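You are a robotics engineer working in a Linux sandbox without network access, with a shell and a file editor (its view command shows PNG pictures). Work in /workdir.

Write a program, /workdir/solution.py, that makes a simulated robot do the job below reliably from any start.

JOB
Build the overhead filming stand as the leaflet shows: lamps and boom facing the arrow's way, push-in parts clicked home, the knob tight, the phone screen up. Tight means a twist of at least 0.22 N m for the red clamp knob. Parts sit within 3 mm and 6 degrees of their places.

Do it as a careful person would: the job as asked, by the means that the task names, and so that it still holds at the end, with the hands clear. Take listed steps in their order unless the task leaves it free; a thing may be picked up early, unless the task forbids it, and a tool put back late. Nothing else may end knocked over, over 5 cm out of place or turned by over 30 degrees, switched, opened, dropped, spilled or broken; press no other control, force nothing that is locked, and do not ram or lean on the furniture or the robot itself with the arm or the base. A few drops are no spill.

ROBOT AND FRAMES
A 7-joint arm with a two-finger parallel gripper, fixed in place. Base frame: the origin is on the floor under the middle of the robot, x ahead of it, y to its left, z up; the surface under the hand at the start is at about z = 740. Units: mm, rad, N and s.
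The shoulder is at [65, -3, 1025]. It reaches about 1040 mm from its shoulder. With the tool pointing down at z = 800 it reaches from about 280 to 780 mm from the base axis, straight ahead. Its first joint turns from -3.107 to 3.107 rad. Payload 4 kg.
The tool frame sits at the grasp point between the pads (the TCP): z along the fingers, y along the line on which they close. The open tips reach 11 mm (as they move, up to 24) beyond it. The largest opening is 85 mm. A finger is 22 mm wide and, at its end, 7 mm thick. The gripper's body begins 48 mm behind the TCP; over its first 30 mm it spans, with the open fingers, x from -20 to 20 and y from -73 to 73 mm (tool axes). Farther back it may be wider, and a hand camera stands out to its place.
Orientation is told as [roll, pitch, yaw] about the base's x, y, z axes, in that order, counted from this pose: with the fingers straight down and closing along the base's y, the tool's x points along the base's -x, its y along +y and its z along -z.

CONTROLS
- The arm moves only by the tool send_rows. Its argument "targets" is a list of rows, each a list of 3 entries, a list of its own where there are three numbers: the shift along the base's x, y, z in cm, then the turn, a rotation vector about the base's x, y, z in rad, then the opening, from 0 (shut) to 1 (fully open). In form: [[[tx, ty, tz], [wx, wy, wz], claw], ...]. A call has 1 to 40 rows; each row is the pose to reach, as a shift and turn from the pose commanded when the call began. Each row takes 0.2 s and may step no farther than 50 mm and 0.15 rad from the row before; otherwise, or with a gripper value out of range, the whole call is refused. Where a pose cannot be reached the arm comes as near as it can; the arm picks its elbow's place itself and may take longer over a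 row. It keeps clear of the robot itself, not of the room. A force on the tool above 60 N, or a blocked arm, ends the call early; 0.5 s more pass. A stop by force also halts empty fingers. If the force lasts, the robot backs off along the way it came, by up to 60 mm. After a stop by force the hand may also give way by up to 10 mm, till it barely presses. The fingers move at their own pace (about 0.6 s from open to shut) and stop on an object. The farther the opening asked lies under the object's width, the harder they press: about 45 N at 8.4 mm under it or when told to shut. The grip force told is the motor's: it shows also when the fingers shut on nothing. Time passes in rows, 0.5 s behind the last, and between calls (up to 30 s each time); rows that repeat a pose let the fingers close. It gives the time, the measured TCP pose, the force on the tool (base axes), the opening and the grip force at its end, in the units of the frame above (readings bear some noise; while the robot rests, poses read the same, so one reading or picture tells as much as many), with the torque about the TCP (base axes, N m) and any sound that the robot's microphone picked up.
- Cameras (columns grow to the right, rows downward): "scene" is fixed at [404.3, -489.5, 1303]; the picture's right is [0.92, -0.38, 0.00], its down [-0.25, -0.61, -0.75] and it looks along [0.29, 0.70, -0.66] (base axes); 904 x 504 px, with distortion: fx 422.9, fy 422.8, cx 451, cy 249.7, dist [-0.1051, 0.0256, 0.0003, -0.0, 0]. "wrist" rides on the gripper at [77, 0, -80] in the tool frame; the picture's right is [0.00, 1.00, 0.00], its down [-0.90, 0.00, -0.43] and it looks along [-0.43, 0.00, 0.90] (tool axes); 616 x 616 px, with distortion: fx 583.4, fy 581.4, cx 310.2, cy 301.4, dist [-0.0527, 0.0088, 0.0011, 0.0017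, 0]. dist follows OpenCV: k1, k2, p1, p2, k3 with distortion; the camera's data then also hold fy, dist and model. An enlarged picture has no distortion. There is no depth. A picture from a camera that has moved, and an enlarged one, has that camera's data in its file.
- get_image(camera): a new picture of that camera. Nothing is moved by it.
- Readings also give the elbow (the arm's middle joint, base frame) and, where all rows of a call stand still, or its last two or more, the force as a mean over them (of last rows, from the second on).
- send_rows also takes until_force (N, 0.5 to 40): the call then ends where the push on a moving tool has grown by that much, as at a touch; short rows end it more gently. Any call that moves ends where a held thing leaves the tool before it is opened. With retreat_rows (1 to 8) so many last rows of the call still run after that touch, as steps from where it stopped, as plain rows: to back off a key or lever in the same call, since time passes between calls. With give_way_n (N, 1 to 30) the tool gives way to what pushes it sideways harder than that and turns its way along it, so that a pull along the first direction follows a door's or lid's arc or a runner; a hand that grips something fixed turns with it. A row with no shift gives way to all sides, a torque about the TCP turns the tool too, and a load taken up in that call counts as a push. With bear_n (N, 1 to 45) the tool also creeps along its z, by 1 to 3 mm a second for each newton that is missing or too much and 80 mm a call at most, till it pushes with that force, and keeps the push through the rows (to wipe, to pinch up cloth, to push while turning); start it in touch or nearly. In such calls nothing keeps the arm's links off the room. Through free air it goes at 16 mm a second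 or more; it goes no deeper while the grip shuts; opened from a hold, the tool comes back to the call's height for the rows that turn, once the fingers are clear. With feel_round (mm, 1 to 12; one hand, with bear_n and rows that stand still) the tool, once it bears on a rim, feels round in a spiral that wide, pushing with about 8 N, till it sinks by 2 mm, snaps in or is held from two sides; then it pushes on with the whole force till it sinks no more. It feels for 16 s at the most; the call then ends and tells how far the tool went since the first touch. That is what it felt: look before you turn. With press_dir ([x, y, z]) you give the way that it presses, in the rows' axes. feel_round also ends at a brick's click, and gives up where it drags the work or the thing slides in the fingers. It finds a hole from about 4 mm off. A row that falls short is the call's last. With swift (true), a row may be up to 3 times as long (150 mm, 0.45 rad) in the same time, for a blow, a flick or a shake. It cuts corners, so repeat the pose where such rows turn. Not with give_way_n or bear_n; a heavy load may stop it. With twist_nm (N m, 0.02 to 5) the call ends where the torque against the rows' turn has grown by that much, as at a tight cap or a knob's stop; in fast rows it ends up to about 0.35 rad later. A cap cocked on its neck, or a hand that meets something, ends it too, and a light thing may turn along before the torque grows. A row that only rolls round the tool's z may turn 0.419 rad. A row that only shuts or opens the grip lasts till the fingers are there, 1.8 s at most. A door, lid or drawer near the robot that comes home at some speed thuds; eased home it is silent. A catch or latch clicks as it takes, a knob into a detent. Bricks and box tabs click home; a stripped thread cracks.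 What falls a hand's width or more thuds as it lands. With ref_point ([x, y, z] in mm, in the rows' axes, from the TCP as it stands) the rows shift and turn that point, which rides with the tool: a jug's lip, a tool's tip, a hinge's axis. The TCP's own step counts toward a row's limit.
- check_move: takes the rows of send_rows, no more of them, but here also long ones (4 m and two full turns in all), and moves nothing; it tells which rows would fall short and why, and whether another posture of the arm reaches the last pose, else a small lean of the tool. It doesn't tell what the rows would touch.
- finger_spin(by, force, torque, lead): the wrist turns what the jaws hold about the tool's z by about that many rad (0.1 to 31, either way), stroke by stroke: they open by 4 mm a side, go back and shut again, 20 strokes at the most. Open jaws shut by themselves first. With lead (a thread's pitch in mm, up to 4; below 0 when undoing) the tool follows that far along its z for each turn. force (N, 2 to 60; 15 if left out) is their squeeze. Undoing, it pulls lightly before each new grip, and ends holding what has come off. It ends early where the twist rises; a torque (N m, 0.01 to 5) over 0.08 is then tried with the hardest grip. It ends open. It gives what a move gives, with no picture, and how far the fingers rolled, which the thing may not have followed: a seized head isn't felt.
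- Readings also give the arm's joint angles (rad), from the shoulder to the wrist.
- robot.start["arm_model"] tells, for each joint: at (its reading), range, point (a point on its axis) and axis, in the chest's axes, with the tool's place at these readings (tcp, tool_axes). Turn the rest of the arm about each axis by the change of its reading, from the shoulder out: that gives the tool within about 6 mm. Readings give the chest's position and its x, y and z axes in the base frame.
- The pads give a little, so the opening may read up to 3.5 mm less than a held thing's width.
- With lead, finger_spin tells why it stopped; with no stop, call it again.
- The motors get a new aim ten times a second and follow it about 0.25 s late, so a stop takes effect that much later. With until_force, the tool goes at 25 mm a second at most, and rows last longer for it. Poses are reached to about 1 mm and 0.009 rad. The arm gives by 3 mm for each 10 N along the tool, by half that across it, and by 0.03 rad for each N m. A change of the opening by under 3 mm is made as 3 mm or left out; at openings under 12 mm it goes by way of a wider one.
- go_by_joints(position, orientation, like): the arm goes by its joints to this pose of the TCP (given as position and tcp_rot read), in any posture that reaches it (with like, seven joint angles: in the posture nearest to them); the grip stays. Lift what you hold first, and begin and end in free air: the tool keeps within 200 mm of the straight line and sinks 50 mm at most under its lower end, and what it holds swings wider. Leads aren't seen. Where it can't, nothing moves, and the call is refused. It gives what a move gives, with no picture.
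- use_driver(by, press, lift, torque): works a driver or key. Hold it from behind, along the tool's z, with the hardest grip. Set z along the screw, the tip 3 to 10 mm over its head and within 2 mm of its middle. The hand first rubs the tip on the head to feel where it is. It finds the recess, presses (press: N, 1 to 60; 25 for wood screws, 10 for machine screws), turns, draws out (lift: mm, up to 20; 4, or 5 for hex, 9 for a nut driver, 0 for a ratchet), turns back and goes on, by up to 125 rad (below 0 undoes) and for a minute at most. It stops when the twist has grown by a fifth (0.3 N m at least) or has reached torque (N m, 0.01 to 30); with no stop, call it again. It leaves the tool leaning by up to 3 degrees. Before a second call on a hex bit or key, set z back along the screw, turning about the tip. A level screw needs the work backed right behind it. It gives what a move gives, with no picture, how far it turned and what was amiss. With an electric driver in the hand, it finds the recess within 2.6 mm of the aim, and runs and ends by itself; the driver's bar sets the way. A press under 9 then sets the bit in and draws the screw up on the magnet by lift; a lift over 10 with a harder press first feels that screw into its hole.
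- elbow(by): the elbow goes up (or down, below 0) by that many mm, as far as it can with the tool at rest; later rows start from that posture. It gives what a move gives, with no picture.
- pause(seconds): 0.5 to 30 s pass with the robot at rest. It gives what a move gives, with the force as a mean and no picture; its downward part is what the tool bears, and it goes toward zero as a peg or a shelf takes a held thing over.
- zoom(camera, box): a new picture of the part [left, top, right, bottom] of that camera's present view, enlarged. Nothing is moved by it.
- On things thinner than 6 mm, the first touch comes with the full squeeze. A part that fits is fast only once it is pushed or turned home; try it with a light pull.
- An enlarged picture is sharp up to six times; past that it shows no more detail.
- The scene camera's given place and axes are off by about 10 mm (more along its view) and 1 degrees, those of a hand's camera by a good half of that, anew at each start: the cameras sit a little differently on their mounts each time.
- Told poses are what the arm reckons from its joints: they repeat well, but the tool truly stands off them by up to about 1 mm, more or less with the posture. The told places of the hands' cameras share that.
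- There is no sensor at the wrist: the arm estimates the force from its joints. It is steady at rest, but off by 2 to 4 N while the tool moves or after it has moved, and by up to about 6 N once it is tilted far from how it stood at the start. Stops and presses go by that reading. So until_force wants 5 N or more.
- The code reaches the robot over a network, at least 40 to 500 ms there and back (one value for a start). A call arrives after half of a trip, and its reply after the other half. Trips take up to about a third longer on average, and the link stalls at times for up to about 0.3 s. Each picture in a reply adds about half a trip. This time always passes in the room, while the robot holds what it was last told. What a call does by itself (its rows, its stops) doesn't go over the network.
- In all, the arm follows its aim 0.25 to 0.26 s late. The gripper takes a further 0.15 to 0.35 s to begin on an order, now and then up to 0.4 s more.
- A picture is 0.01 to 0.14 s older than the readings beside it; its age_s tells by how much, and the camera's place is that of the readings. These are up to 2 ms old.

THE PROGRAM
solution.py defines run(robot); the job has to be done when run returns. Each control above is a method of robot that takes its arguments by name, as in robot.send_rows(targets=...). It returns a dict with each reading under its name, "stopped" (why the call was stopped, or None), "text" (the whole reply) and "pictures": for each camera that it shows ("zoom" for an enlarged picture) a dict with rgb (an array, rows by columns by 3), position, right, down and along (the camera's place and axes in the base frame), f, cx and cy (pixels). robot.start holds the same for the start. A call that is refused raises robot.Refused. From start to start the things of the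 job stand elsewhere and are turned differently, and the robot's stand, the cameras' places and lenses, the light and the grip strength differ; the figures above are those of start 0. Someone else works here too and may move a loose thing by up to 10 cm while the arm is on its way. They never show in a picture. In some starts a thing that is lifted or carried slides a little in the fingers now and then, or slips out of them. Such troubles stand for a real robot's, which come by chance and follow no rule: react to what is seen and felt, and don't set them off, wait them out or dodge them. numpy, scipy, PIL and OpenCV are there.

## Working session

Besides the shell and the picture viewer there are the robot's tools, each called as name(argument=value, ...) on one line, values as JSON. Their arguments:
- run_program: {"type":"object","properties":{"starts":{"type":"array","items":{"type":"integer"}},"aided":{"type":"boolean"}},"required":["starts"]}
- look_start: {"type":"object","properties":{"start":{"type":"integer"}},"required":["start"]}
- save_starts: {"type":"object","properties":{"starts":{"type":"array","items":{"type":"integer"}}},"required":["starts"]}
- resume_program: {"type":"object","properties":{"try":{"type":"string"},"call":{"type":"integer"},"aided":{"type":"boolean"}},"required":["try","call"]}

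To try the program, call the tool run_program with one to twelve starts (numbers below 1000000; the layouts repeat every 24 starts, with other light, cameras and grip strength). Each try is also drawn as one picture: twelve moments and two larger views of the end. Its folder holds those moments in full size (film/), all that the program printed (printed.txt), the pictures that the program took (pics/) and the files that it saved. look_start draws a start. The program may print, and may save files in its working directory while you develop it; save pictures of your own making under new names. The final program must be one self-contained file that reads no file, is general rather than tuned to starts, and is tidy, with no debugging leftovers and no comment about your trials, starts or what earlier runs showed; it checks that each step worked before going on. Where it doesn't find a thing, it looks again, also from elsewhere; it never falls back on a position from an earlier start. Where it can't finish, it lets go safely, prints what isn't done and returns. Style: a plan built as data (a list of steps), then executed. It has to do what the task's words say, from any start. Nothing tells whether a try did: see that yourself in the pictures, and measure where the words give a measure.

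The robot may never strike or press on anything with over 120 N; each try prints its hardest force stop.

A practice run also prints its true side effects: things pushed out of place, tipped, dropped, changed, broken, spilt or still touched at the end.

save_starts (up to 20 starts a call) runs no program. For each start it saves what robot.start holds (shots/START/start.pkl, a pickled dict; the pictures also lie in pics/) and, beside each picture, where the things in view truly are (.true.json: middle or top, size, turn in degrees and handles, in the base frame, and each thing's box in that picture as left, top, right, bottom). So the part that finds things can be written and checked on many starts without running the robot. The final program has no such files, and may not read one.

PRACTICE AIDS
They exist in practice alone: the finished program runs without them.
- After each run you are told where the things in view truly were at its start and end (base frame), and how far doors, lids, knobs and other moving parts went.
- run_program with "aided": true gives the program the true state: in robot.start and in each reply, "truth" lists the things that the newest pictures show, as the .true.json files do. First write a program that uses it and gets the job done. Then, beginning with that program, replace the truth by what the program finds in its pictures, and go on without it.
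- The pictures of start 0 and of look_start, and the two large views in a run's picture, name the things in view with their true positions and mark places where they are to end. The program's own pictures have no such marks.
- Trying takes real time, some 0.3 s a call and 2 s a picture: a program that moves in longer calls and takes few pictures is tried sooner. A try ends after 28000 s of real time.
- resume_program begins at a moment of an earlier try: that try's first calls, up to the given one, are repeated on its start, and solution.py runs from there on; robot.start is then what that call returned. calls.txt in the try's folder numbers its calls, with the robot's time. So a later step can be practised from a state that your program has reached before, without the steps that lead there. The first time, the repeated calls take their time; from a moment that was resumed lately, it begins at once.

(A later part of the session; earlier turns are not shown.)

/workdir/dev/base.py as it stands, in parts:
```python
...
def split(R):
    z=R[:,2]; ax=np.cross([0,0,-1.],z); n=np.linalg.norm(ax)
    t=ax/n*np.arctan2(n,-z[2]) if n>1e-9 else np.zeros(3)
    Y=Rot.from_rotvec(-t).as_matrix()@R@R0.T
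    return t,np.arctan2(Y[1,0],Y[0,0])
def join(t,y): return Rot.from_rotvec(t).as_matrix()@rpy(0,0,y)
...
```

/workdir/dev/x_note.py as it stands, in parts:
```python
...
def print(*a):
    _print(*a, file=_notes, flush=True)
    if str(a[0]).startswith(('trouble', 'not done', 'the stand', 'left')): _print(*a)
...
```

```bash
cd /workdir; cat src/a_head.py src/f_arm.py src/h_plan.py
```

```text
"""Builds the overhead filming stand.

The parts are found by fitting models of them to the edges in the wrist camera's pictures.
Each step of PLAN picks one part, measures how it sits in the fingers, fits it and checks it.
Units are mm, rad and N; poses are 4 x 4 matrices in the base frame unless said otherwise.
"""
import copy
import itertools
import re
from contextlib import suppress
from dataclasses import dataclass
from functools import cache

import cv2
import numpy as np
from scipy.optimize import least_squares
from scipy.spatial.transform import Rotation

PI = np.pi
UP = np.array([0.0, 0.0, 1.0])


class Trouble(Exception):
    """An attempt went wrong; the step may be tried again."""


# ---------------------------------------------------------------- poses

def pose(shift=(0, 0, 0), turn=(0, 0, 0)):
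    T = np.eye(4)
    T[:3, :3] = cv2.Rodrigues(np.array(turn, float))[0]
    T[:3, 3] = shift
    return T


def spin(angle):
    return pose(turn=(0, 0, angle))


def inverse(T):
    out = np.eye(4)
    out[:3, :3] = T[:3, :3].T
    out[:3, 3] = -T[:3, :3].T @ T[:3, 3]
    return out


def apply(T, points):
    return np.asarray(points, float) @ T[:3, :3].T + T[:3, 3]


def shifted(T, shift):
    return pose(shift) @ T


def turned(T, turn, about):
    """T turned by a rotation vector about a point."""
    return pose(about, turn) @ shifted(T, -np.asarray(about, float))


def turn_between(A, B):
    """The rotation vector that takes the axes of A to those of B."""
    return Rotation.from_matrix(B[:3, :3] @ A[:3, :3].T).as_rotvec()


def halfway(A, B):
    return turned(shifted(A, (B - A)[:3, 3] / 2), turn_between(A, B) / 2, (A + B)[:3, 3] / 2)


def unit(v):
    return v / np.maximum(np.linalg.norm(v, axis=-1, keepdims=True), 1e-12)


def length(v):
    return float(np.linalg.norm(v))


def swing(a, b):
    """The smallest rotation vector that takes direction a to direction b."""
    axis = np.cross(a, b)
    return unit(axis) * np.arctan2(length(axis), np.dot(a, b))


def heading(v):
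    return float(np.arctan2(v[1], v[0]))


def second(pair):
    return pair[1]


def wrap(angle):
    return (angle + PI) % (2 * PI) - PI


# ---------------------------------------------------------------- the arm

UPPER_ARM, FOREARM = 420.8, 314.4
LONGEST_REACH, SHORTEST_REACH = 730.0, 300.0
WRIST_BEND = 1.98
GIVE = 0.6  # mm that the commanded pose runs ahead of the tool for each N of a push
SPLAY = 0.17  # the share of a downward push by which the arm also pushes away from its base


def tool_pose(reading):
    T = pose(reading["position"])
    T[:3, :3] = Rotation.from_euler("xyz", reading["tcp_rot"]).as_matrix() @ DOWN[:3, :3]
    return T


def lean_and_yaw(T):
    """The tool's turn as a lean of its z from straight down, after a turn about the vertical."""
    lean = swing(-UP, T[:3, 2])
    return lean, heading(-(pose(turn=-lean) @ T)[:3, 0])


def leaning(position, lean, yaw):
    return pose(position, lean) @ spin(yaw) @ DOWN


def between(A, B, extra_turns=0, step=40.0, turn=0.13):
    """Poses from A (left out) to B. The way bends round the robot, and may add full turns of yaw."""
    (lean_a, yaw_a), (lean_b, yaw_b) = lean_and_yaw(A), lean_and_yaw(B)
    a, b = A[:3, 3], B[:3, 3]
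    yaw = wrap(yaw_b - yaw_a) + 2 * PI * extra_turns
    sweep = wrap(heading(b) - heading(a))
    sweep *= abs(sweep) > 0.3
    end = apply(spin(-sweep), b)
    count = int(max((length(end - a) + abs(sweep) * 800) / step, (abs(yaw) + length(lean_b - lean_a)) / turn)) + 1
    return [leaning(apply(spin(u * sweep), a + u * (end - a)), lean_a + u * (lean_b - lean_a), yaw_a + u * yaw)
            for u in np.arange(1, count + 1) / count]


class Arm:
    """The robot's controls, in terms of tool poses.

    aim is the commanded pose, load the held part, grip the tool's pose in that part's frame, width the
    opening at which it was taken; snaps and pops count the push fits that were heard to go home and to let go.
    """

    def __init__(self, robot):
        self.robot = robot
        self.reading = robot.start
        self.aim = tool_pose(robot.start)
        self.opening = OPEN
        self.load = self.grip = None
        self.width = self.snaps = self.pops = 0
        self.mount = np.eye(4)
        self.lens = View(robot.start["pictures"]["wrist"])
        chest = np.array(robot.start["chest position"], float)
        self.shoulder = chest + np.array(robot.start["arm_model"]["point"][0]) * [1, 1, 0]

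    @property
    def tool(self):
        return tool_pose(self.reading)

    @property
    def gap(self):
        return self.reading["finger_gap"]

    @property
    def twist(self):
        return self.reading["ft_torque"][2]

    def posture(self, T):
        """Wrist, elbow and spare reach in mm for a tool pose, with the elbow straight up."""
        wrist = T[:3, 3] - WRIST * T[:3, 2]
        far = length(wrist - self.shoulder)
        out = (wrist - self.shoulder) / far
        along = min((far ** 2 + UPPER_ARM ** 2 - FOREARM ** 2) / (2 * far), UPPER_ARM)
        elbow = self.shoulder + along * out + np.sqrt(UPPER_ARM ** 2 - along ** 2) * unit(UP - out[2] * out)
        bend = np.arccos(np.clip(unit(wrist - elbow) @ T[:3, 2], -1, 1))
        return wrist, elbow, min(LONGEST_REACH - far, far - SHORTEST_REACH, (WRIST_BEND - bend) * 150)

    def spare(self, T):
        return self.posture(T)[2]

    def roll(self, T):
        """About the last joint's angle at a tool pose."""
        wrist, elbow, _ = self.posture(T)
        side = unit(np.cross(UP, wrist - self.shoulder))
        side = pose(turn=swing(unit(wrist - elbow), T[:3, 2]))[:3, :3] @ side
        return np.arctan2(side @ T[:3, 0], -side @ T[:3, 1])

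    def rows(self, poses, start):
        rows, last = [], np.zeros(3)
        for T in poses:
            turn = turn_between(start, T)
            last = min((turn + 2 * PI * k * unit(turn) for k in (0, -1, 1)), key=lambda w: length(w - last))
            rows.append([((T[:3, 3] - start[:3, 3]) / 10).tolist(), last.tolist(), self.opening / OPEN])
        return rows

    def listen(self, reply):
        heard = " ".join(re.findall(r"heard:.*", reply["text"]))
        self.snaps += heard.count("snap")
        self.pops += heard.count("pop")
        return reply

    def send(self, poses, **options):
        """Sends rows and keeps track of the commanded pose; gives the reason if they were stopped."""
        reading = self.reading = self.listen(self.robot.send_rows(targets=self.rows(poses, self.aim), **options))
        self.aim = self.tool if reading["stopped"] or "out of reach" in reading["text"] else poses[-1]
        if self.load and (self.gap < self.width - 6 or "left the tool" in reading["text"]):
            self.width = 0
            raise Trouble(f"the {self.load.kind} slipped")
        return reading["stopped"]

    def unwind(self):
        """Turns the first joint towards the tool if it stands reversed, which would keep the arm from part of the table."""
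        bearing, angles = heading(self.aim[:3, 3]), self.reading["joint angles"]
        for reach, roll in itertools.product((450, 380), np.copysign(2, angles[6]) * np.array([1, -1])):
            if abs(self.reading["joint angles"][0] - bearing) > PI / 2:
                with suppress(self.robot.Refused):
                    self.reading = self.robot.go_by_joints(
                        position=apply(spin(bearing), (reach, 0, 1100)).tolist(),
                        orientation=[0, 0, float(wrap(bearing + roll + PI))], like=[bearing, 0.3, 0, 1.4, 0, 1.45, float(roll)])
                    self.aim = self.tool

    def raise_elbow(self):
        """Brings the elbow back up, as turning the tool makes it wander to the side."""
        for _ in range(4):
            height = self.reading["elbow"][2]
            sag = self.posture(self.aim)[1][2] - height
            if sag > 45:
                self.reading = self.listen(self.robot.elbow(by=float(sag)))
            if self.reading["elbow"][2] < height + 10:
                break

    def follow(self, poses):
        """Moves through free air; tells whether the arm got there."""
        poses = [*poses, poses[-1]]
        for first in range(0, len(poses), 20):
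            some = poses[first:first + 20]
            self.raise_elbow()
            if self.send(some):
                raise Trouble(f"a move was stopped: {self.reading['stopped']}")
            if self.aim is not some[-1] and not self.near(some[-1], 8, 0.015):
                break
        if not self.near(poses[-1], 2.5, 0.03) and self.near(poses[-1], 30, 0.2):
            self.aim = self.tool
            self.line(poses[-1], until_force=10)
        return self.near(poses[-1], 4, 0.04)

    def near(self, T, far, angle):
        return length((self.tool - T)[:3, 3]) < far and length(turn_between(self.tool, T)) < angle

    def line(self, goal, step=20.0, **options):
        """Moves straight to a pose; gives the reason if it is stopped."""
        return self.send([*between(self.aim, goal, step=step, turn=0.08), goal], **options)

    def open_to(self, opening):
        self.opening = min(opening, OPEN)
        self.send([self.aim] * 3)

    def bear(self, force, rows, way=-UP, slide=0 * UP, **options):
        """Pushes with a force, which lasts till the next move."""
        poses = [shifted(self.aim, share * slide) for share in np.linspace(0, 1, rows)]
        if not self.send(poses, bear_n=force, press_dir=way.tolist(), **options):
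            self.aim = shifted(self.tool, GIVE * max(0, self.reading["wrist_force"][2]) * way)

    def turns_to(self, poses):
        """How many full turns must be added to a way to keep the last joint in its range."""
        angles = self.reading["joint angles"]
        now = angles[6] + wrap(self.roll(self.aim) - angles[6])
        end = now + np.unwrap([self.roll(T) for T in (self.aim, *poses)])[-1] - self.roll(self.aim)
        return -int(np.round(end / (2 * PI)))

    def view(self, picture):
        """A picture from the wrist camera. Its pose tells the tool's more finely than the readings do."""
        tool = camera_pose(picture) @ inverse(CAMERA)
        self.aim = halfway(self.aim, tool)
        return View(picture, self.mount, [(finger_shape(round(self.gap)), tool)])

    def look(self, points=None, margin=8.0):
        """A picture from the wrist camera, enlarged to the points if any are given."""
        if points is None:
            return self.view(self.listen(self.robot.get_image(camera="wrist"))["pictures"]["wrist"])
        self.lens.told, self.lens.mount = self.aim @ CAMERA, self.mount
        pixels, depth = self.lens.project(points)
        size = np.array(self.lens.rgb.shape[1::-1])
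        low, high = pixels.min(0).clip(0, size), pixels.max(0).clip(0, size)
        half = (high - low).max() / 2 + margin * self.lens.K[0, 0] / np.median(depth)
        half = np.clip(half, size.min() / 11, size.min() / 2)
        middle = ((low + high) / 2).clip(half, size - half)
        box = [int(v) for v in np.r_[middle - half, middle + half]]
        return self.view(self.listen(self.robot.zoom(camera="wrist", box=box))["pictures"]["zoom"])


def viewing(target, distance, bearing, slant):
    """The tool pose from which the camera looks at a point along a bearing, slant off the vertical."""
    T = spin(bearing) @ pose(turn=(0, CAMERA_PITCH - slant, 0)) @ DOWN
    sight = apply(spin(bearing), (np.sin(slant), 0, -np.cos(slant)))
    return shifted(T, target - distance * sight - T[:3, :3] @ CAMERA[:3, 3])




# ---------------------------------------------------------------- choosing grasps and ways

def round_about(count, first=0.0):
    return tuple(first + 2 * PI * k / count for k in range(count))


@dataclass(frozen=True)
class Hold:
    """A way to take a part: the pads close on width mm at centre, with their tips bite mm beyond it.

    The tool may stand at one of the yaws, lean about the line of closing by an angle
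    between the tilts, and stay higher by one of the rises. With a roll it comes from the part's side.
    """
    centre: tuple
    width: float
    bite: float
    yaws: tuple
    tilts: tuple = (0, 0)
    rises: tuple = (0,)
    cost: float = 0.0
    roll: float = 0.0

    def grip(self, yaw, tilt):
        """The tool's pose in the part's frame."""
        return (pose(self.centre) @ spin(yaw) @ pose(turn=(self.roll, 0, 0)) @ pose(turn=(0, tilt, 0)) @ DOWN
                @ pose((0, 0, self.bite - tip_reach(self.width))))


LENGTHWISE, CROSSWISE = round_about(2), round_about(2, PI / 2)
BY_HEAD, BY_SHAFT = (0, 1.8), (1.0, 2.2)
HOLDS = {
    "microphone": [Hold((0, 0, 70), 24, 10, round_about(24), BY_HEAD, (0, 4, 7))],
    "lamp": [Hold((0, 0, 78), 36, 10, LENGTHWISE, BY_HEAD, (0, 4, 7)),
             Hold((0, 0, 85), 36, 6, LENGTHWISE, BY_HEAD, (0,), 0.8),
             Hold((0, 0, 78), 22.4, 10, CROSSWISE, BY_HEAD, (0, 4, 7))],
    "column": [Hold((0, 0, 137), 34, 12, round_about(4), BY_HEAD, (0, 4, 9)),
               Hold((0, 0, 105), 20, 9, round_about(4), BY_SHAFT, (0, 4), 0.3)],
    "boom": [Hold((x, 0, 10), 32, 7, LENGTHWISE, (0, 0.65), (0, 3), cost) for x, cost in ((0, 0), (28, 0.1), (55, 0.6))],
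    "knob": [Hold((0, 0, 8), 40.6, 4.5, round_about(12, PI / 12), (0, 0), (0, 2))],
    "weight": [Hold((0, 0, 7), 38, 4.5, round_about(24), (0, 0), (0, 2))],
    "cradle": [Hold((0, 0, 14.5), 40, 6, CROSSWISE, (0, 0), (0, 2.5)),
               *(Hold((0, y, 17.5), 67, 8, CROSSWISE, (0, 0), (0, 4), 0.7) for y in (48, -48))],
    "phone": [Hold((0, y, 4), 58, 6.5, CROSSWISE, (0, 0), (0, 2, 3.5), abs(y) / 40) for y in (0, 12, -12)],
}
SPARE_HOLDS = {  # for parts that have fallen
    "microphone": [Hold((0, 0, 35), 15, 5, round_about(24), cost=0.3)],
    "lamp": [Hold((0, 0, 45), 16, 5, round_about(24), cost=0.3)],
    "boom": [Hold((122, 0, 10), 32, 5, LENGTHWISE),
             *(Hold((30, 0, 10), 20, 0, LENGTHWISE, roll=roll) for roll in CROSSWISE)],
    "cradle": [Hold((0, 0, 5), 14, 5, LENGTHWISE)],
    "phone": [Hold((0, y, 4), 58, 3, CROSSWISE) for y in (45, -45)],
}
TALL = ("microphone", "lamp", "column")
TILTS = np.arange(-24, 25) * 0.09
SIDE_ROOM = ((10, 0.0), (6, 0.15), (3.5, 0.5))  # mm beside the part as the fingers come, and what so little costs
BACK_OFF, LIFT, HOVER, DRAG = 65.0, 30.0, 40.0, 100.0
PARKING = [(x, y, -BOARD_THICKNESS) for y in (-185, -235) for x in range(-360, 361, 40)]


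@dataclass
class Grasp:
    """The tool's pose in a part's frame, the opening to come with, and where the part is to go.

    The pads may stand off the hold's faces by the angle skew, and their middle aside mm off the part's;
    held is the tool's pose in the part's frame once the fingers have drawn the part square.
    """
    hold: Hold
    grip: np.ndarray
    held: np.ndarray
    cost: float = 0.0
    opening: float = OPEN
    skew: float = 0.0
    aside: float = 0.0
    seat: np.ndarray = None

    @property
    def widest(self):
        return self.hold.width * np.cos(self.skew) + 22 * np.sin(self.skew)
< truncated lines 375-431 >
....cost + abs(tilt + 0.18 * (part.kind in TALL)) + 0.06 * up
                end_hidden = part.kind in TALL and 0.15 < tilt < 1.15
                yield Grasp(hold, grip, grip, cost + 0.7 * end_hidden)

    def rough_grasps(self, part, count, dice):
        """Grasps eased from random ones, which do to get a part out of a tight spot or to turn it over."""
        holds, seeds = HOLDS[part.kind] + SPARE_HOLDS.get(part.kind, []), []
        for hold in dice.choice(holds, 1000 * count):
            square = hold.grip(dice.choice(hold.yaws), dice.uniform(-PI, PI))
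            tool, tilts = part.pose @ square, tilts_to_leave(part, Grasp(hold, square, square))
            if tool[2, 2] < -0.5 and abs(tool[2, 1]) < 0.45 and min((T @ square)[2, 2] for T in tilts) < -0.1:
                step = dice.normal(0, (4, 4, 4, 16, 4, 8)) * dice.random()
                grasp_at, lacks = self.easing(part, hold, square)
                openings = sorted({round(min(OPEN, hold.width + more)) for more in (12, 26, 50)})
                seeds.append((length(lacks(step, openings[0])), step, openings, grasp_at, lacks))
            if len(seeds) == 60 * count:
                break
        for _, step, openings, grasp_at, lacks in sorted(seeds, key=lambda seed: seed[0])[:count]:
            for opening in openings:
                step = step + least_squares(lambda more: lacks(step + more, opening), np.zeros(6),
                                            x_scale=4.0, max_nfev=50, ftol=0.002).x
                yield grasp_at(step, opening)[0]

    def easing(self, part, hold, square):
        """Two functions of a step away from a square grasp and an opening: the grasp with its bite, and the room it lacks."""
        across, tip, own = square[:3, 1], tip_reach(hold.width), [(part.shape, part.pose)]
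        offsets = (part.shape.skin - hold.centre) @ across
        faces = [part.shape.skin[np.abs(offsets - side * hold.width / 2) < 0.7] for side in (1, -1)]
        fixed, sheet = self.bench.obstacles(part), apply(self.bench.leaflet, LEAFLET.skin[LEAFLET.skin[:, 2] > -1])

        def grasp_at(step, opening):
            grip = square @ nudged(np.eye(4), step / [1, 1, 1, 50, 50, 50], (0, 0, tip - hold.bite))
            pad, turn = apply(grip, (0, 0, tip - 8)), swing(grip[:3, 1], across)
            aside, skew = (hold.centre - pad) @ across, length(turn) + 1e-6
            sides = [apply(inverse(grip), face).T for face in faces]
            bite = min(np.minimum(11 - np.abs(x), tip_reach(np.minimum(2 * np.abs(y), opening)) - z).max(initial=-50)
                       for x, y, z in sides)
            cost = hold.cost + 0.5 + 2 * skew + 0.03 * abs(aside) + shortfall(bite - 2.5, 7)
            cost += shortfall((opening - hold.width) / 2 + 5 - abs(aside), 5)
            return Grasp(hold, grip, shifted(turned(grip, turn, pad), aside * across), cost, opening, skew, aside), bite

        def lacks(step, opening):
            grasp, bite = grasp_at(step, opening)
            tool, hand, shut = part.pose @ grasp.grip, hand_shape(opening), hand_shape(round(hold.width + 10))
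            way = [*((hand, backed(tool, back)) for back in np.linspace(0, BACK_OFF, 4)), (shut, shifted(tool, LIFT * UP))]
            steepness = -max(tool[2, 2], min((T @ grasp.held)[2, 2] for T in tilts_to_leave(part, grasp)))
            margins = [bite - 3, 40 * (steepness - 0.28), 30 * (0.65 - grasp.skew),
                       (opening - hold.width) / 2 + 5 - abs(grasp.aside),
                       clearance(shut, part.pose @ grasp.held, own, 4) - 1.5,
                       *(clearance(hand, T, own, 5) - 2 for _, T in way[:-1])]
            for body, T in way:
                margins += [self.arm.spare(T) + 1, clearance(body, T, fixed, 3) - 0.5,
                            distances(apply(inverse(T), sheet), body, 2).min()]
            margins = np.array(margins)
            return np.r_[0.5 * (2 - margins).clip(0) + 2 * (0.5 - margins).clip(0),
                         grasp.skew, 0.015 * grasp.aside, 0.07 * max(0, 10 - bite)]

        return grasp_at, lacks

    def taking(self, part, grasp):
        """The cost of the room at the part, with the best opening for it."""
        tool, best = part.pose @ grasp.grip, (np.inf, OPEN)
        way = [backed(tool, back) for back in np.linspace(0, BACK_OFF, 4)]
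        closed = self.crowding([tool, shifted(tool, LIFT * UP)], grasp.hold.width, part)
        gaps = [(grasp.opening, 0)] if grasp.skew else [(grasp.hold.width + 2 * side, cost) for side, cost in SIDE_ROOM]
        for gap, cost in ((min(OPEN, gap), cost) for gap, cost in gaps):
            if closed + cost < closed + best[0]:
                if all(clearance(hand_shape(round(gap)), T, [(part.shape, part.pose)], 3) > 2.5 - (grasp.skew > 0) for T in way):
                    best = min(best, (cost + self.crowding(way, gap, part), gap))
        return best[0] + closed, best[1]

    def placing(self, part, grasp, seats, depth, sink):
        """The cost of the best of the seats for a grasp, and that seat."""
        ways = [[shifted(seat @ grasp.held, up * UP) for up in (sink, depth + HOVER)] for seat in seats]
        ways = [[*way, backed(way[0], BACK_OFF)] for way in ways]
        strains = [self.strain(way) + 0.01 * length(turn_between(part.pose, seat)) + 0.6 * (1 - abs(seat[2, 2]))
                   + abs(seat[:2, 2] @ unit(seat[:2, 3])) for way, seat in zip(ways, seats)]
        best = np.inf, None
        for k in np.argsort(strains):
            if strains[k] < best[0]:
                cost = strains[k] + self.crowding(ways[k], grasp.hold.width + 10, part)
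                cost += self.crowding(ways[k][:1], grasp.hold.width, part)
                best = (cost, seats[k]) if cost < best[0] else best
        return best

    def best(self, part, grasps, seats, depth=0.0, sink=0.0, most=np.inf):
        """The best of the grasps, if one costs under most; seats gives the places that a grasp may bring the part to."""
        grasps, best = [grasp for grasp in grasps if (part.pose @ grasp.grip)[2, 2] < -0.25], None
        for grasp in grasps:
            tool = part.pose @ grasp.grip
            grasp.cost += 0.3 * (1 + tool[2, 2]) + self.strain([tool, backed(tool, BACK_OFF), shifted(tool, LIFT * UP)])
        for grasp in sorted(grasps, key=lambda grasp: grasp.cost):
            if grasp.cost >= most:
                break
            cost, grasp.opening = self.taking(part, grasp)
            grasp.cost += cost
            if grasp.cost < most:
                cost, grasp.seat = self.placing(part, grasp, seats(grasp), depth, sink)
                grasp.cost += cost
                best, most = (grasp, grasp.cost) if grasp.cost < most else (best, most)
        return best

    def grasp(self, part, seats, depth=0.0, sink=0.0, most=np.inf):
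        """The best neat grasp that brings a part to one of the seats."""
        return self.best(part, self.neat_grasps(part), lambda grasp: seats, depth, sink, most)

    def parking(self, part, most=np.inf):
        """The best grasp that brings a part to an open spot."""
        spots, dice = self.open_spots(part), np.random.default_rng(int(self.arm.reading["t"]))
        tries = 4 if most == np.inf else int(most > 2)
        for grasps in (self.rough_grasps(part, 10, dice) if k else self.neat_grasps(part) for k in range(1 + tries)):
            grasp = self.best(part, grasps, lambda grasp: self.rests(part, grasp, spots), most=most)
            if grasp:
                return grasp

    def open_spots(self, part):
        """The two most open spots on the table in front of the board."""
        taken = np.vstack([apply(T, other.corners) for other, T in self.bench.others(part)])[:, :2]

        def cost(spot):
            room = np.linalg.norm(taken - spot[:2], axis=1).min() - part.shape.radius
            return 9 * shortfall(room, 70) + abs(length(spot[:2]) - 480) / 200 + length(spot - part.middle) / 1000

        return sorted(apply(self.bench.board, PARKING), key=cost)[:2]

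    def rests(self, part, grasp, spots):
        """The poses in which a grasp can leave a part at the spots, with room on the table for it to settle."""
        bench, seats = self.bench, []
        tilts = [T for T in tilts_to_leave(part, grasp) if (T @ grasp.held)[2, 2] < -0.25]
        for spot, tilt, yaw in itertools.product(spots, tilts, round_about(12, heading(bench.board[:3, 0]))):
            T = spin(yaw) @ tilt
            corners = apply(T, part.shape.corners)
            shift = spot - np.r_[apply(T, part.shape.middle)[:2], corners[:, 2].min()]
            settled = spot - 2 * part.shape.radius * T[:3, 2] * (T[2, 2] > 0.1)
            if bench.over([settled], TABLE, -140)[0] and not bench.over(corners + shift, BOARD, 8).any():
                seats.append(shifted(T, shift))
        return seats

    def dragging(self, part):
        """A pose in which one finger of the open hand rests on a low part, and a shift that draws it into the open; or None."""
        bench, skin = self.bench, apply(part.pose, part.shape.skin)
        top = skin[skin[:, 2] > skin[:, 2].max() - 1].mean(0)

        def hand_cost(T):
            poses = [T, *(backed(shifted(T, 15 * UP), back) for back in (0, 40, 80, 160))]
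            cost = self.strain(poses) + 0.3 * (1 + T[2, 2])
            return cost + self.crowding(poses, OPEN, part) if cost < np.inf else cost

        def part_cost(way):
            path = [shifted(part.pose, share * way + 5 * UP) for share in (0.25, 0.5, 0.75, 1)]
            rooms = [min(clearance(part.shape, T, bench.obstacles(part), 1) for T in path),
                     clearance(part.shape, path[-1], bench.delicate(part), DRAG) / DRAG]
            return sum(shortfall(room, 1) for room in rooms) + abs(length((top + way)[:2]) - 550) / 50

        tools = (pose(top) @ spin(yaw) @ pose(turn=(0, tilt, 0)) @ DOWN for yaw in round_about(72) for tilt in TILTS[12:-12])
        touch = min((T @ pose((11 * np.sign(T[2, 0]), side * (OPEN / 2 + 4), -tip_reach(OPEN)))
                     for T in tools for side in (1, -1)), key=hand_cost)
        way, cost = min(((way, part_cost(way) + hand_cost(shifted(touch, way / 2)) + hand_cost(shifted(touch, way)))
                         for way in (DRAG * spin(angle)[:3, 0] for angle in round_about(24))), key=second)
        return (touch, way) if cost + hand_cost(touch) < np.inf and np.ptp(skin[:, 2]) < 40 else None

    def touch(self, point):
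        """The pose in which the shut fingers touch a point from above."""
        poses = [leaning(point + tip_reach(0) * UP, (0, 0, 0), yaw) for yaw in round_about(12)]
        return min(poses, key=lambda T: self.strain([T]) + self.crowding([shifted(T, 3 * UP)], 0, None)
                   + 0.1 * length(turn_between(T, self.arm.aim)))

    def vantage(self, target, distance, aside, slant, but=None):
        """A pose with a free view of the target, as near as may be to the wanted bearing and slant."""
        changes = itertools.product(np.arange(-8, 9) * 0.25, np.arange(-8, 8) * 0.08, (0, 50))
        for turn, tip, farther in sorted(changes, key=lambda c: abs(c[0]) + 2.5 * abs(c[1]) + c[2] / 150):
            T = viewing(target, distance + farther, heading(target) + aside + turn, slant + tip)
            if self.arm.spare(T) > 10 and clearance(hand_shape(round(OPEN)), T, self.bench.obstacles(), 35) >= 35:
                eye = apply(T, CAMERA[:3, 3])
                above = target + 25 * unit(eye - target)
                if not any(shape.hides(apply(inverse(U), eye), apply(inverse(U), [above]))[0]
                           for shape, U in self.bench.things(but) if but):
                    return T
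        raise Trouble("no place to look from")

    def raised(self, T, height):
        """T at a height, drawn in or out as far as the arm's reach asks."""
        out = unit(T[:3, 3] * [1, 1, 0])
        poses = (shifted(T, max(0, height - T[2, 3]) * UP + by * out) for by in sorted(range(-300, 200, 15), key=abs))
        return next((U for U in poses if self.arm.spare(U) > min(8, self.arm.spare(T) - 1)), None)

    def room(self, poses):
        """The least room that the hand, and the part in it, have at the poses."""
        arm, obstacles = self.arm, self.bench.obstacles(self.arm.load)
        bodies = [(hand_shape(round(max(arm.gap, arm.opening))), np.eye(4))]
        bodies += [(arm.load.shape, inverse(arm.grip))] if arm.load else []
        least = 25.0
        for T, (shape, place) in itertools.product(poses, bodies):
            least = clearance(shape, T @ place, obstacles, least) if least > 0 else least
        return least

    def reaches(self, poses):
        """Whether the poses are in reach, or no farther out of it than the arm already stands."""
        least = min(0, self.arm.spare(self.arm.aim)) - 3
        return all(self.arm.spare(T) > least for T in poses)

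    def arch(self, start, goal):
        """The best way up, across and down, or None."""
        best = np.inf, None
        lowest = max(start[2, 3], goal[2, 3])
        for height in (0, *np.arange(lowest, max(lowest + 1, 1260), 40)):
            a, b = self.raised(start, height), self.raised(goal, height)
            if a is None or b is None or height / 2000 > best[0]:
                continue
            up, down = between(start, a, step=30), between(b, goal, step=30)
            across = between(a, b, self.arm.turns_to([start, *up, *between(a, b), *down]))
            poses = [*up, *across, *down] if height else across
            if self.reaches(poses):
                cost = max(height, lowest) / 2000 + 2 * shortfall(self.room(across), 25)
                cost += shortfall(self.room([*up, *down]), 12)
                best = (cost, poses) if cost < best[0] else best
        return best[1]

    def route(self, goal):
        """Poses that take the hand to the goal.

        Into tight spots it moves along its own axis, and out of them the same way or else sideways.
        """
        start = self.arm.aim
        ways = [-start[:3, 2], *(spin(angle)[:3, 0] for angle in round_about(8, heading(-start[:3, 3])))]
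        for way, (out, back) in itertools.product(ways, sorted(itertools.product((0, 80, 160), repeat=2), key=sum)):
            leaving = [shifted(start, by * way) for by in range(20, out + 1, 20)]
            coming = [backed(goal, by) for by in range(back - 20, -1, -20)]
            if (out or way is ways[0]) and self.room(leaving + coming) > 0 and self.reaches(leaving + coming):
                poses = self.arch(shifted(start, out * way), backed(goal, back))
                if poses:
                    return leaving + poses + coming
        raise Trouble("no free way")

    def head_for(self, goal):
        """Moves to a pose; tells whether the arm got there."""
        return any(self.arm.follow(self.route(goal)) for _ in range(3))

    def go(self, goal):
        if not self.head_for(goal):
            raise Trouble("the arm fell short of a pose")
```

```bash
cd /workdir; for s in 98 102 103 107 108; do echo "=== $s"; grep -n -B8 -A3 -E "^ *why" runs/034_start$s/notes.txt | cut -c1-260 | head -80; done
```

```text
=== 98
25-  [4] before grasp weight m 0.93 d [-0.28 -0.41  0.38] [0.3 0.1 0.1] at [533.67 151.73 749.76] rpy [  0.2   0.2 -27.9]
26-  [5] in hand weight m 0.91 d [-0.38  0.23 -0.47] [-0.2 -0.2  0.1] at [340.97 323.25 780.92] rpy [  0.   -0.2 -30. ]
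27-      > 67 t 187.8 {'until_force': 6} F [-1.6, 2.1, -1.0] Mz 0.24 gap 37.3 p [340.4, 324.5, 767.5] stopped in row 5: force; 
28-  ahead weight inf
29-  [6] locate weight m 0.84 d [0.2  0.01 0.15] [ 0.   0.  -5.5] at [537.92 -74.   749.78] rpy [  0.   -0.  -87.8]
30-  park weight cost 0.00 w 38 skew 0.00 open 58 grip [-0.    0.   25.83] rpy [ 0. -0.  0.]
31-  [7] before grasp weight m 0.90 d [ 0.15 -0.06  0.07] [-0.1 -0.  -0. ] at [538.07 -74.06 749.84] rpy [  0.   -0.1 -87.8]
32-trouble: the fingers closed to 0.0 mm on the weight
33:  why 
34-  ahead weight 0.0
35-  ahead weight inf
36-  [8] locate weight m 0.10 d [ 6.25  7.31 12.02] [-15.  -55.3 136.2] at [544.32 -66.75 761.86] rpy [  0.  -43.9  57.5]
--
187-  grasp cost 0.00 w 38 skew 0.00 open 58 grip [-0.   -0.   25.83] rpy [ 0. -0. 75.]
188-  [71] before grasp weight m 0.82 d [ 0.17 -0.9   0.01] [ 0.3  0.  -0.1] at [340.76 324.73 741.59] rpy [  0.    0.3 -85.1]
189-  [72] in hand weight m 0.95 d [-0.13  0.59 -6.65] [ 0.  -0.1  0. ] at [543.2  111.85 989.51] rpy [  0.2  -0.  -90.9]
190-  [73] host boom m 0.49 d [-0.04  0.17  0.34] [0.  0.  0.1] at [575.9   36.42 902.36] rpy [  0.1   0.  -90.8]
191-  [74] in hand weight m 0.92 d [-0.03 -0.06  0.07] [-0.1  0.1  0. ] at [576.73 102.59 961.18] rpy [  0.1  -0.2 -90.9]
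192-  [75] host boom m 0.32 d [-0.34 -0.21  0.34] [ 0. -0.  0.] at [575.56  36.21 902.7 ] rpy [  0.1   0.1 -90.8]
193-      > 430 t 914.3 {'until_force': 7} F [-2.5, 0.9, 1.7] Mz 0.3 gap 26.4 p [576.7, 102.4, 978.5] stopped in row 3: the held thing left the tool; the commanded pose is now the measured one
194-trouble: the weight slipped
195:  why 
196-  [76] inspect weight m 0.84 d [0. 0. 0.] [0. 0. 0.] at [577.39 103.22 923.05] rpy [ -0.1  -0.4 -92.4]
197-  [77] stand boom m 0.71 d [0.18 0.98 0.99] [ 0.2 -0.6 -0. ] at [575.74  37.2  903.69] rpy [  0.7   0.2 -90.8]
198-  result 0.97 -0.93 0.02
--
200-  [79] stand boom m 0.80 d [-0.07 -0.47 -0.53] [-0.   0.3 -0. ] at [575.67  36.73 903.16] rpy [  0.4   0.2 -90.8]
201-  result 0.83 -0.59 0.01
202-STEP 7 upper weight after call 443 t 941.6 wall 1614 cpu 190 {'send_rows': 993, 'get_image': 142, 'zoom': 51, 'elbow': 4}
203-  [80] locate weight m 0.74 d [0.39 0.18 0.14] [0.  0.  1.6] at [ 391.07 -275.71  740.91] rpy [  0.   -0.  -75.1]
204-  grasp cost 0.01 w 38 skew 0.00 open 58 grip [-0.    0.   25.83] rpy [ 0. -0.  0.]
205-  [81] before grasp weight m 0.83 d [-0.21 -0.    0.49] [-0.4 -0.1 -0. ] at [ 390.86 -275.71  741.4 ] rpy [   0.2   -0.3 -105.1]
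206-      > 452 t 960.3 {} F [-2.9, 3.4, 1.4] Mz -0.02 gap 25.7 p [390.3, -277.0, 797.4] stopped in row 3: the held thing left the tool; the commanded pose is now the measured one
207-trouble: the weight slipped
208:  why 
209-  [82] inspect weight m 0.25 d [0. 0. 0.] [0. 0. 0.] at [575.58 102.9  939.39] rpy [  1.4  -0.5 -91.2]
210-  [83] inspect weight m 0.20 d [0. 0. 0.] [0. 0. 0.] at [577.45 102.96 935.09] rpy [  0.6  -0.2 -89.6]
211-  [84] stand boom m 0.84 d [ 0.35 -0.45 -0.3 ] [-0.1 -0.1 -0.1] at [576.02  36.28 902.86] rpy [  0.5   0.1 -90.9]
=== 102
150-  result 0.52 -0.24 0.01
151-STEP 6 lower weight after call 334 t 656.9 wall 1200 cpu 72 {'send_rows': 821, 'get_image': 81, 'zoom': 43, 'elbow': 4}
152-  [58] locate weight m 0.75 d [0.37 1.13 1.2 ] [ 3.8 -1.3 -8.7] at [ 322.82 -454.27  749.12] rpy [   0.    -0.  -112.4]
153-  [59] locate weight m 0.59 d [ 0.19 -0.08  1.51] [-4.6  0.6 -2.4] at [ 223.59 -410.28  748.35] rpy [ -0.  -24.5 -98.1]
154-  grasp cost 0.01 w 38 skew 0.00 open 58 grip [-0.    0.   25.83] rpy [ 0. -0.  0.]
155-  [60] before grasp weight m 0.84 d [ 0.44 -0.27  0.59] [-0.3  0.2  0.1] at [ 323.26 -454.54  749.71] rpy [   0.2   -0.2 -172.3]
156-      > 348 t 683.9 {} F [1.5, 0.4, 1.5] Mz -0.09 gap 27.1 p [323.2, -453.8, 942.3] heard: thud | stopped in row 6: the held thing left the tool; the commanded pose is now the measured one
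157-trouble: the weight slipped
158:  why 
159-  [61] inspect weight m 0.09 d [0. 0. 0.] [0. 0. 0.] at [ 152.69 -524.95  927.45] rpy [  0.8   0.2 179.6]
160-  [62] inspect weight m 0.17 d [0. 0. 0.] [0. 0. 0.] at [ 150.19 -529.16  923.01] rpy [  0.1   0.6 179.7]
161-  [63] stand boom m 0.81 d [-0.19 -0.91 -1.02] [-0.8  0.2 -0.1] at [  84.64 -527.48  902.57] rpy [  1.2  -0.1 179.6]
--
163-  found weight 1 0.76 [ 323.68 -454.82  755.93]
164-  seek crad [-118 -411  761] t15; phon [-236 -506  762] t0; weig [ 324 -455  756] t0; weig [ 224 -407  755] t25
165-  [65] locate weight m 0.80 d [0.19 0.2  0.71] [ 0.  -0.   5.4] at [ 323.87 -454.62  749.64] rpy [   0.    -0.  -105.8]
166-  [66] locate weight m 0.59 d [-0.02 -0.05  0.23] [-0.3  0.   1. ] at [ 223.57 -410.33  748.57] rpy [ -0.  -24.8 -97.1]
167-  grasp cost 0.02 w 38 skew 0.00 open 58 grip [-0.    0.   25.83] rpy [ 0. -0.  0.]
168-  [67] before grasp weight m 0.84 d [ 0.05 -0.11  0.28] [-0.2  0.1 -0. ] at [ 323.91 -454.74  749.92] rpy [   0.2   -0.2 -165.8]
169-      > 387 t 767.9 {} F [-0.6, 0.8, 1.0] Mz -0.11 gap 0.0 p [217.4, -521.5, 1023.7] heard: thud | stopped in row 12: the held thing left the tool; the commanded pose is now the measured one
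170-trouble: the weight slipped
171:  why 
172-  [68] inspect weight m 0.09 d [0. 0. 0.] [0. 0. 0.] at [ 151.92 -527.65  925.83] rpy [  2.2  -0.2 179.5]
173-  [69] inspect weight m 0.14 d [0. 0. 0.] [0. 0. 0.] at [ 150.5  -529.12  922.81] rpy [ -0.2  -0.1 179.2]
174-  [70] stand boom m 0.78 d [-0.13  0.39  0.51] [ 0.1 -0.2  0.1] at [  84.51 -527.09  903.08] rpy [  1.1   0.1 179.7]
--
176-  found weight 1 0.76 [ 254.76 -499.47  755.93]
177-  seek crad [-118 -411  761] t15; phon [-236 -506  762] t0; weig [ 255 -499  756] t0; weig [ 224 -407  755] t25
178-  [72] locate weight m 0.75 d [-0.09  0.29  0.34] [  0.   -0.  -10.6] at [ 254.67 -499.18  749.27] rpy [  -0.    -0.  -118.9]
179-  [73] locate weight m 0.60 d [ 1.11 -0.43  1.37] [-6.1 -0.1 15.2] at [ 224.68 -410.75  749.94] rpy [  0.  -30.9 -81.9]
180-  grasp cost 0.02 w 38 skew 0.00 open 58 grip [-0.    0.   25.83] rpy [ 0. -0.  0.]
181-  [74] before grasp weight m 0.84 d [ 0.36 -0.32  0.36] [-0.3  0.2  0.1] at [ 255.03 -499.5   749.64] rpy [   0.3   -0.2 -178.8]
182-      > 426 t 852.3 {} F [0.6, 1.2, 1.6] Mz -0.04 gap 0.0 p [249.0, -502.5, 1023.8] heard: thud | stopped in row 9: the held thing left the tool; the commanded pose is now the measured one
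183-trouble: the weight slipped
184:  why 
185-  [75] inspect weight m 0.10 d [0. 0. 0.] [0. 0. 0.] at [ 152.29 -525.48  926.44] rpy [  0.1   0.4 179.8]
186-  [76] inspect weight m 0.15 d [0. 0. 0.] [0. 0. 0.] at [ 150.28 -528.78  923.53] rpy [ -0.3   0.5 179.2]
187-  [77] stand boom m 0.79 d [ 0.2  -0.05 -0.25] [-0.  0. -0.] at [  84.71 -527.14  902.83] rpy [  1.2   0.  179.7]
=== 103
163-  [68] stand boom m 0.80 d [-0.52 -0.52  0.37] [ 0.1 -0.1  0.2] at [574.72  34.74 903.6 ] rpy [  0.2   0.2 -90.4]
164-  result 1.03 -0.76 0.01
165-STEP 7 upper weight after call 381 t 830.9 wall 1418 cpu 72 {'send_rows': 990, 'get_image': 99, 'zoom': 50, 'elbow': 2}
166-  [69] locate weight m 0.87 d [-0.37  0.03  0.69] [-0.  -0.   7.3] at [517.81 269.43 750.24] rpy [ -0.   -0.  -27.3]
167-  grasp cost 0.00 w 38 skew 0.00 open 58 grip [-0.    0.   25.83] rpy [ 0. -0.  0.]
168-  [70] before grasp weight m 0.92 d [-0.07 -0.03 -0.09] [-0.  -0.  -0.1] at [517.74 269.4  750.15] rpy [  0.   -0.  -87.4]
169-      > 390 t 850.4 {} F [0.3, -1.3, 0.1] Mz 0.13 gap 0.0 p [518.2, 270.4, 806.5] stopped in row 3: the held thing left the tool; the commanded pose is now the measured one
170-trouble: the weight slipped
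171:  why 
172-  [71] inspect weight m 0.35 d [0. 0. 0.] [0. 0. 0.] at [575.64 100.2  937.29] rpy [ -0.1  -0.1 -90.4]
173-  [72] inspect weight m 0.31 d [0. 0. 0.] [0. 0. 0.] at [576.09  99.93 937.43] rpy [ -0.2   0.3 -90.9]
174-  [73] stand boom m 0.81 d [ 0.95 -0.61 -1.05] [-0.1 -0.4 -0.1] at [575.67  34.13 902.55] rpy [  0.6   0.1 -90.4]
--
190-  [84] stand boom m 0.79 d [-0.44  0.93  0.86] [0.1 0.3 0.1] at [574.72  34.71 903.67] rpy [  0.2   0.2 -90.4]
191-  result 0.41 -0.79 0.01
192-STEP 8 cradle after call 438 t 958.6 wall 1553 cpu 77 {'send_rows': 1084, 'get_image': 128, 'zoom': 56, 'elbow': 2}
193-  [85] locate cradle m 0.68 d [-0.27 -0.18 -0.29] [ 0.  -0.   0.1] at [ 446.46 -156.21  741.09] rpy [-0.   0.  47.6]
194-  grasp cost 0.16 w 40 skew 0.00 open 60 grip [-0.   -0.   34.07] rpy [ 0. -0. 90.]
195-  [86] before grasp cradle m 0.76 d [0.17 0.24 0.75] [-0.1  0.  -0. ] at [ 446.63 -155.97  741.84] rpy [   0.    -0.1 -132.5]
196-      > 449 t 985.5 {} F [-0.3, 0.4, 0.5] Mz 0.04 gap 22.4 p [446.4, -155.1, 950.7] heard: thud | stopped in row 6: the held thing left the tool; the commanded pose is now the measured one
197-trouble: the cradle slipped
198:  why 
199-  [87] inspect cradle m 0.01 d [0. 0. 0.] [0. 0. 0.] at [574.26 -72.41 911.82] rpy [ -0.   -2.4 -93.2]
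200-  [88] inspect cradle m 0.00 d [0. 0. 0.] [0. 0. 0.] at [573.5  -69.06 915.05] rpy [ -2.4   0.9 -89.1]
201-  [89] stand boom m 0.86 d [0.05 0.27 0.06] [-0.  -0.2 -0.1] at [574.78  34.98 903.73] rpy [  0.5   0.2 -90.4]
=== 107
160-  [68] stand boom m 0.76 d [ 0.58 -0.21 -0.16] [-0.1 -0.4  0. ] at [575.19  34.95 902.82] rpy [  0.4  -0.1 -90.4]
161-  result 0.65 0.2 0.01
162-STEP 7 upper weight after call 356 t 677.2 wall 1280 cpu 82 {'send_rows': 843, 'get_image': 90, 'zoom': 47, 'elbow': 2}
163-  [69] locate weight m 0.75 d [ 0.11  0.37 -0.03] [-0.  -0.  -6.9] at [470.78 178.81 750.18] rpy [ -0.   -0.  -32.3]
164-  grasp cost 0.01 w 38 skew 0.00 open 58 grip [-0.    0.   25.83] rpy [ 0. -0.  0.]
165-  [70] before grasp weight m 0.81 d [-0.19 -0.5   0.27] [-0.1 -0.3  0.1] at [470.59 178.32 750.45] rpy [  0.3  -0.1 -92.2]
166-      > 366 t 694.8 {} F [0.0, -0.7, -0.6] Mz -0.02 gap 21.1 p [471.2, 178.1, 915.4] stopped in row 5: the held thing left the tool; the commanded pose is now the measured one
167-trouble: the weight slipped
168:  why 
169-  [71] inspect weight m 0.22 d [0. 0. 0.] [0. 0. 0.] at [575.93 101.81 935.76] rpy [  1.  -0. -90.]
170-  [72] inspect weight m 0.39 d [0. 0. 0.] [0. 0. 0.] at [575.97 102.1  937.05] rpy [  0.1  -0.3 -90.8]
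171-  [73] stand boom m 0.84 d [0.07 0.39 0.18] [ 0.2 -0.3  0. ] at [575.26  35.35 903.01] rpy [  0.7   0.1 -90.4]
--
208-  [94] stand boom m 0.63 d [-0.23 -0.16  0.3 ] [ 0.   0.  -0.1] at [574.75  36.08 903.16] rpy [  0.2   0.  -90.4]
209-  result 0.16 0.19 0.01
210-STEP 9 phone after call 449 t 851.3 wall 1505 cpu 92 {'send_rows': 1011, 'get_image': 129, 'zoom': 56, 'elbow': 2}
211-  [95] locate phone m 0.77 d [0.24 0.13 0.09] [-0.  0. -0.] at [ 554.89 -284.37  758.76] rpy [ -0.  -0. -90.]
212-  grasp cost 0.00 w 58 skew 0.00 open 78 grip [ 0.    0.   17.26] rpy [  0.  -0. -90.]
213-  [96] before grasp phone m 0.86 d [0.6  0.34 0.83] [-0.   0.1  0. ] at [ 555.49 -284.02  759.59] rpy [ -0.1  -0.  -90. ]
214-      > 460 t 873.5 {} F [-2.2, -0.6, -0.5] Mz -0.19 gap 0.0 p [555.5, -285.4, 886.7] stopped in row 4: the held thing left the tool; the commanded pose is now the measured one
215-trouble: the phone slipped
216:  why 
217-  [97] inspect phone m 0.22 d [0. 0. 0.] [0. 0. 0.] at [573.83 -65.45 930.61] rpy [  0.1  -1.9 -90.5]
218-  [98] inspect phone m 0.25 d [0. 0. 0.] [0. 0. 0.] at [572.71 -68.65 927.46] rpy [ -0.4   2.1 -90.4]
219-  [99] stand cradle m 0.65 d [ 0.21 -0.26  0.3 ] [ 0.  -0.1  0.1] at [574.13 -68.02 911.62] rpy [ -0.2  -0.3 -90.6]
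=== 108
122-  [46] inspect column m 0.72 d [ 0.18  1.58 -1.32] [ 0.5 -0.1 -0. ] at [575.48  35.46 762.13] rpy [  0.   -0.  -89.8]
123-  result 0.36 -0.01 0.0
124-STEP 4 boom after call 269 t 689.5 wall 1093 cpu 159 {'send_rows': 537, 'get_image': 129, 'zoom': 37, 'elbow': 10}
125-  [47] locate boom m 0.73 d [ 0.51 -0.59 -1.52] [-0.  0. -0.] at [ 690.91 -180.03  749.01] rpy [  0.   -0.  -89.9]
126-  grasp cost 0.00 w 32 skew 0.00 open 52 grip [-0.    0.   27.01] rpy [ 0. -0.  0.]
127-  [48] before grasp boom m 0.78 d [-0.55  0.82  1.13] [-0.1 -0.1 -0. ] at [ 690.37 -179.21  750.14] rpy [  0.1  -0.2 -89.9]
128-      > 279 t 712.5 {} F [0.7, 0.9, 1.3] Mz -0.08 gap 0.0 p [689.7, -178.1, 996.0] heard: thud | stopped in row 8: the held thing left the tool; the commanded pose is now the measured one
129-trouble: the boom slipped
130:  why 
131-  [49] inspect boom m 0.08 d [0. 0. 0.] [0. 0. 0.] at [574.    35.92 903.44] rpy [ -0.6  -0.4 -89.5]
132-  [50] inspect boom m 0.08 d [0. 0. 0.] [0. 0. 0.] at [573.83  34.87 904.34] rpy [ -0.2  -0.7 -89.4]
133-  [51] search for ['boom'] in 4 views
--
182-  [70] stand boom m 0.82 d [-0.25 -0.42 -0.82] [-3.   0.1 -0.4] at [575.43  35.11 903.04] rpy [  0.1   0.  -90.3]
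183-  result 0.11 -0.54 0.01
184-STEP 6 lower weight after call 455 t 1117.0 wall 1719 cpu 174 {'send_rows': 1087, 'get_image': 170, 'zoom': 50, 'elbow': 18}
185-  [71] locate weight m 0.85 d [-0.01 -0.02  0.21] [0.  0.  3.8] at [521.32 184.43 750.1 ] rpy [ -0.   -0.  -33.4]
186-  [72] locate weight m 0.84 d [-0.33  1.87 -2.48] [ 7.1  6.2 58.4] at [352.98 208.48 741.48] rpy [ -0.   -2.1 -19.6]
187-  grasp cost 0.00 w 38 skew 0.00 open 58 grip [-0.    0.   25.83] rpy [ 0. -0.  0.]
188-  [73] before grasp weight m 0.92 d [-0.06 -0.14  0.25] [-0.2 -0.2 -0. ] at [521.26 184.28 750.35] rpy [  0.2  -0.2 -93.5]
189-trouble: the fingers closed to 0.0 mm on the weight
190:  why 
191-  [74] locate weight m 0.12 d [ 1.24 -7.34  0.05] [ 0.1  0.2 60.1] at [522.5  176.94 750.4 ] rpy [ -0.   -0.  -33.3]
192-  [75] search for ['weight'] in 4 views
193-  found weight 1 0.83 [559.74 228.29 757.37]
```

```bash
cd /workdir; python3 - <<'E'
import re,glob
for d in sorted(glob.glob('runs/03[2-4]_start*'),key=lambda s:(s[5:8],int(s.split('start')[1]))):
    out=[]
    for l in open(d+'/notes.txt'):
        m=re.match(r'\s*\[(\d+)\] in hand (\w+) m (\S+) d \[([^\]]*)\]',l)
        if m:
            v=[float(x) for x in m[4].split()]
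            if sum(x*x for x in v)**.5>2.5: out.append(f"{m[2]}:{v[0]:.0f},{v[1]:.0f},{v[2]:.0f}")
        if l.startswith('trouble'): out.append('<'+l[9:].strip()[:32]+'>')
    print(d[5:], ' '.join(out))
E
```

```text
032_start24 lamp:0,3,-0
033_start85 lamp:-1,5,-0 <the weight is not where it was>
033_start86 
033_start87 lamp:1,2,-1
033_start88 <the cradle slipped>
033_start89 lamp:-0,-0,-4 <the boom is not where it was> <the weight slipped>
033_start90 
033_start91 lamp:1,0,-12 column:0,-3,-7
033_start92 microphone:-2,-1,3 microphone:-1,-6,-1 cradle:3,-1,-1
033_start93 
033_start94 boom:-1,0,-4
033_start95 
033_start96 lamp:-1,4,-0
034_start97 lamp:6,0,-5
034_start98 <the fingers closed to 0.0 mm on > weight:-0,1,-7 <the weight slipped> <the weight slipped>
034_start99 
034_start100 
034_start101 lamp:2,0,-2
034_start102 lamp:-3,-3,-2 <the weight slipped> <the weight slipped> <the weight slipped> phone:-0,-0,-6
034_start103 boom:-0,0,-4 <the weight slipped> <the cradle slipped>
034_start104 
034_start105 lamp:-0,-4,8 column:-0,-0,-5
034_start106 
034_start107 <the weight slipped> <the phone slipped> phone:-1,0,-7
034_start108 microphone:-4,-6,-22 microphone:3,2,-4 lamp:0,3,-9 lamp:-0,22,0 lamp:0,18,-2 column:0,0,-4 <the boom slipped> <the fingers closed to 0.0 mm on >
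```

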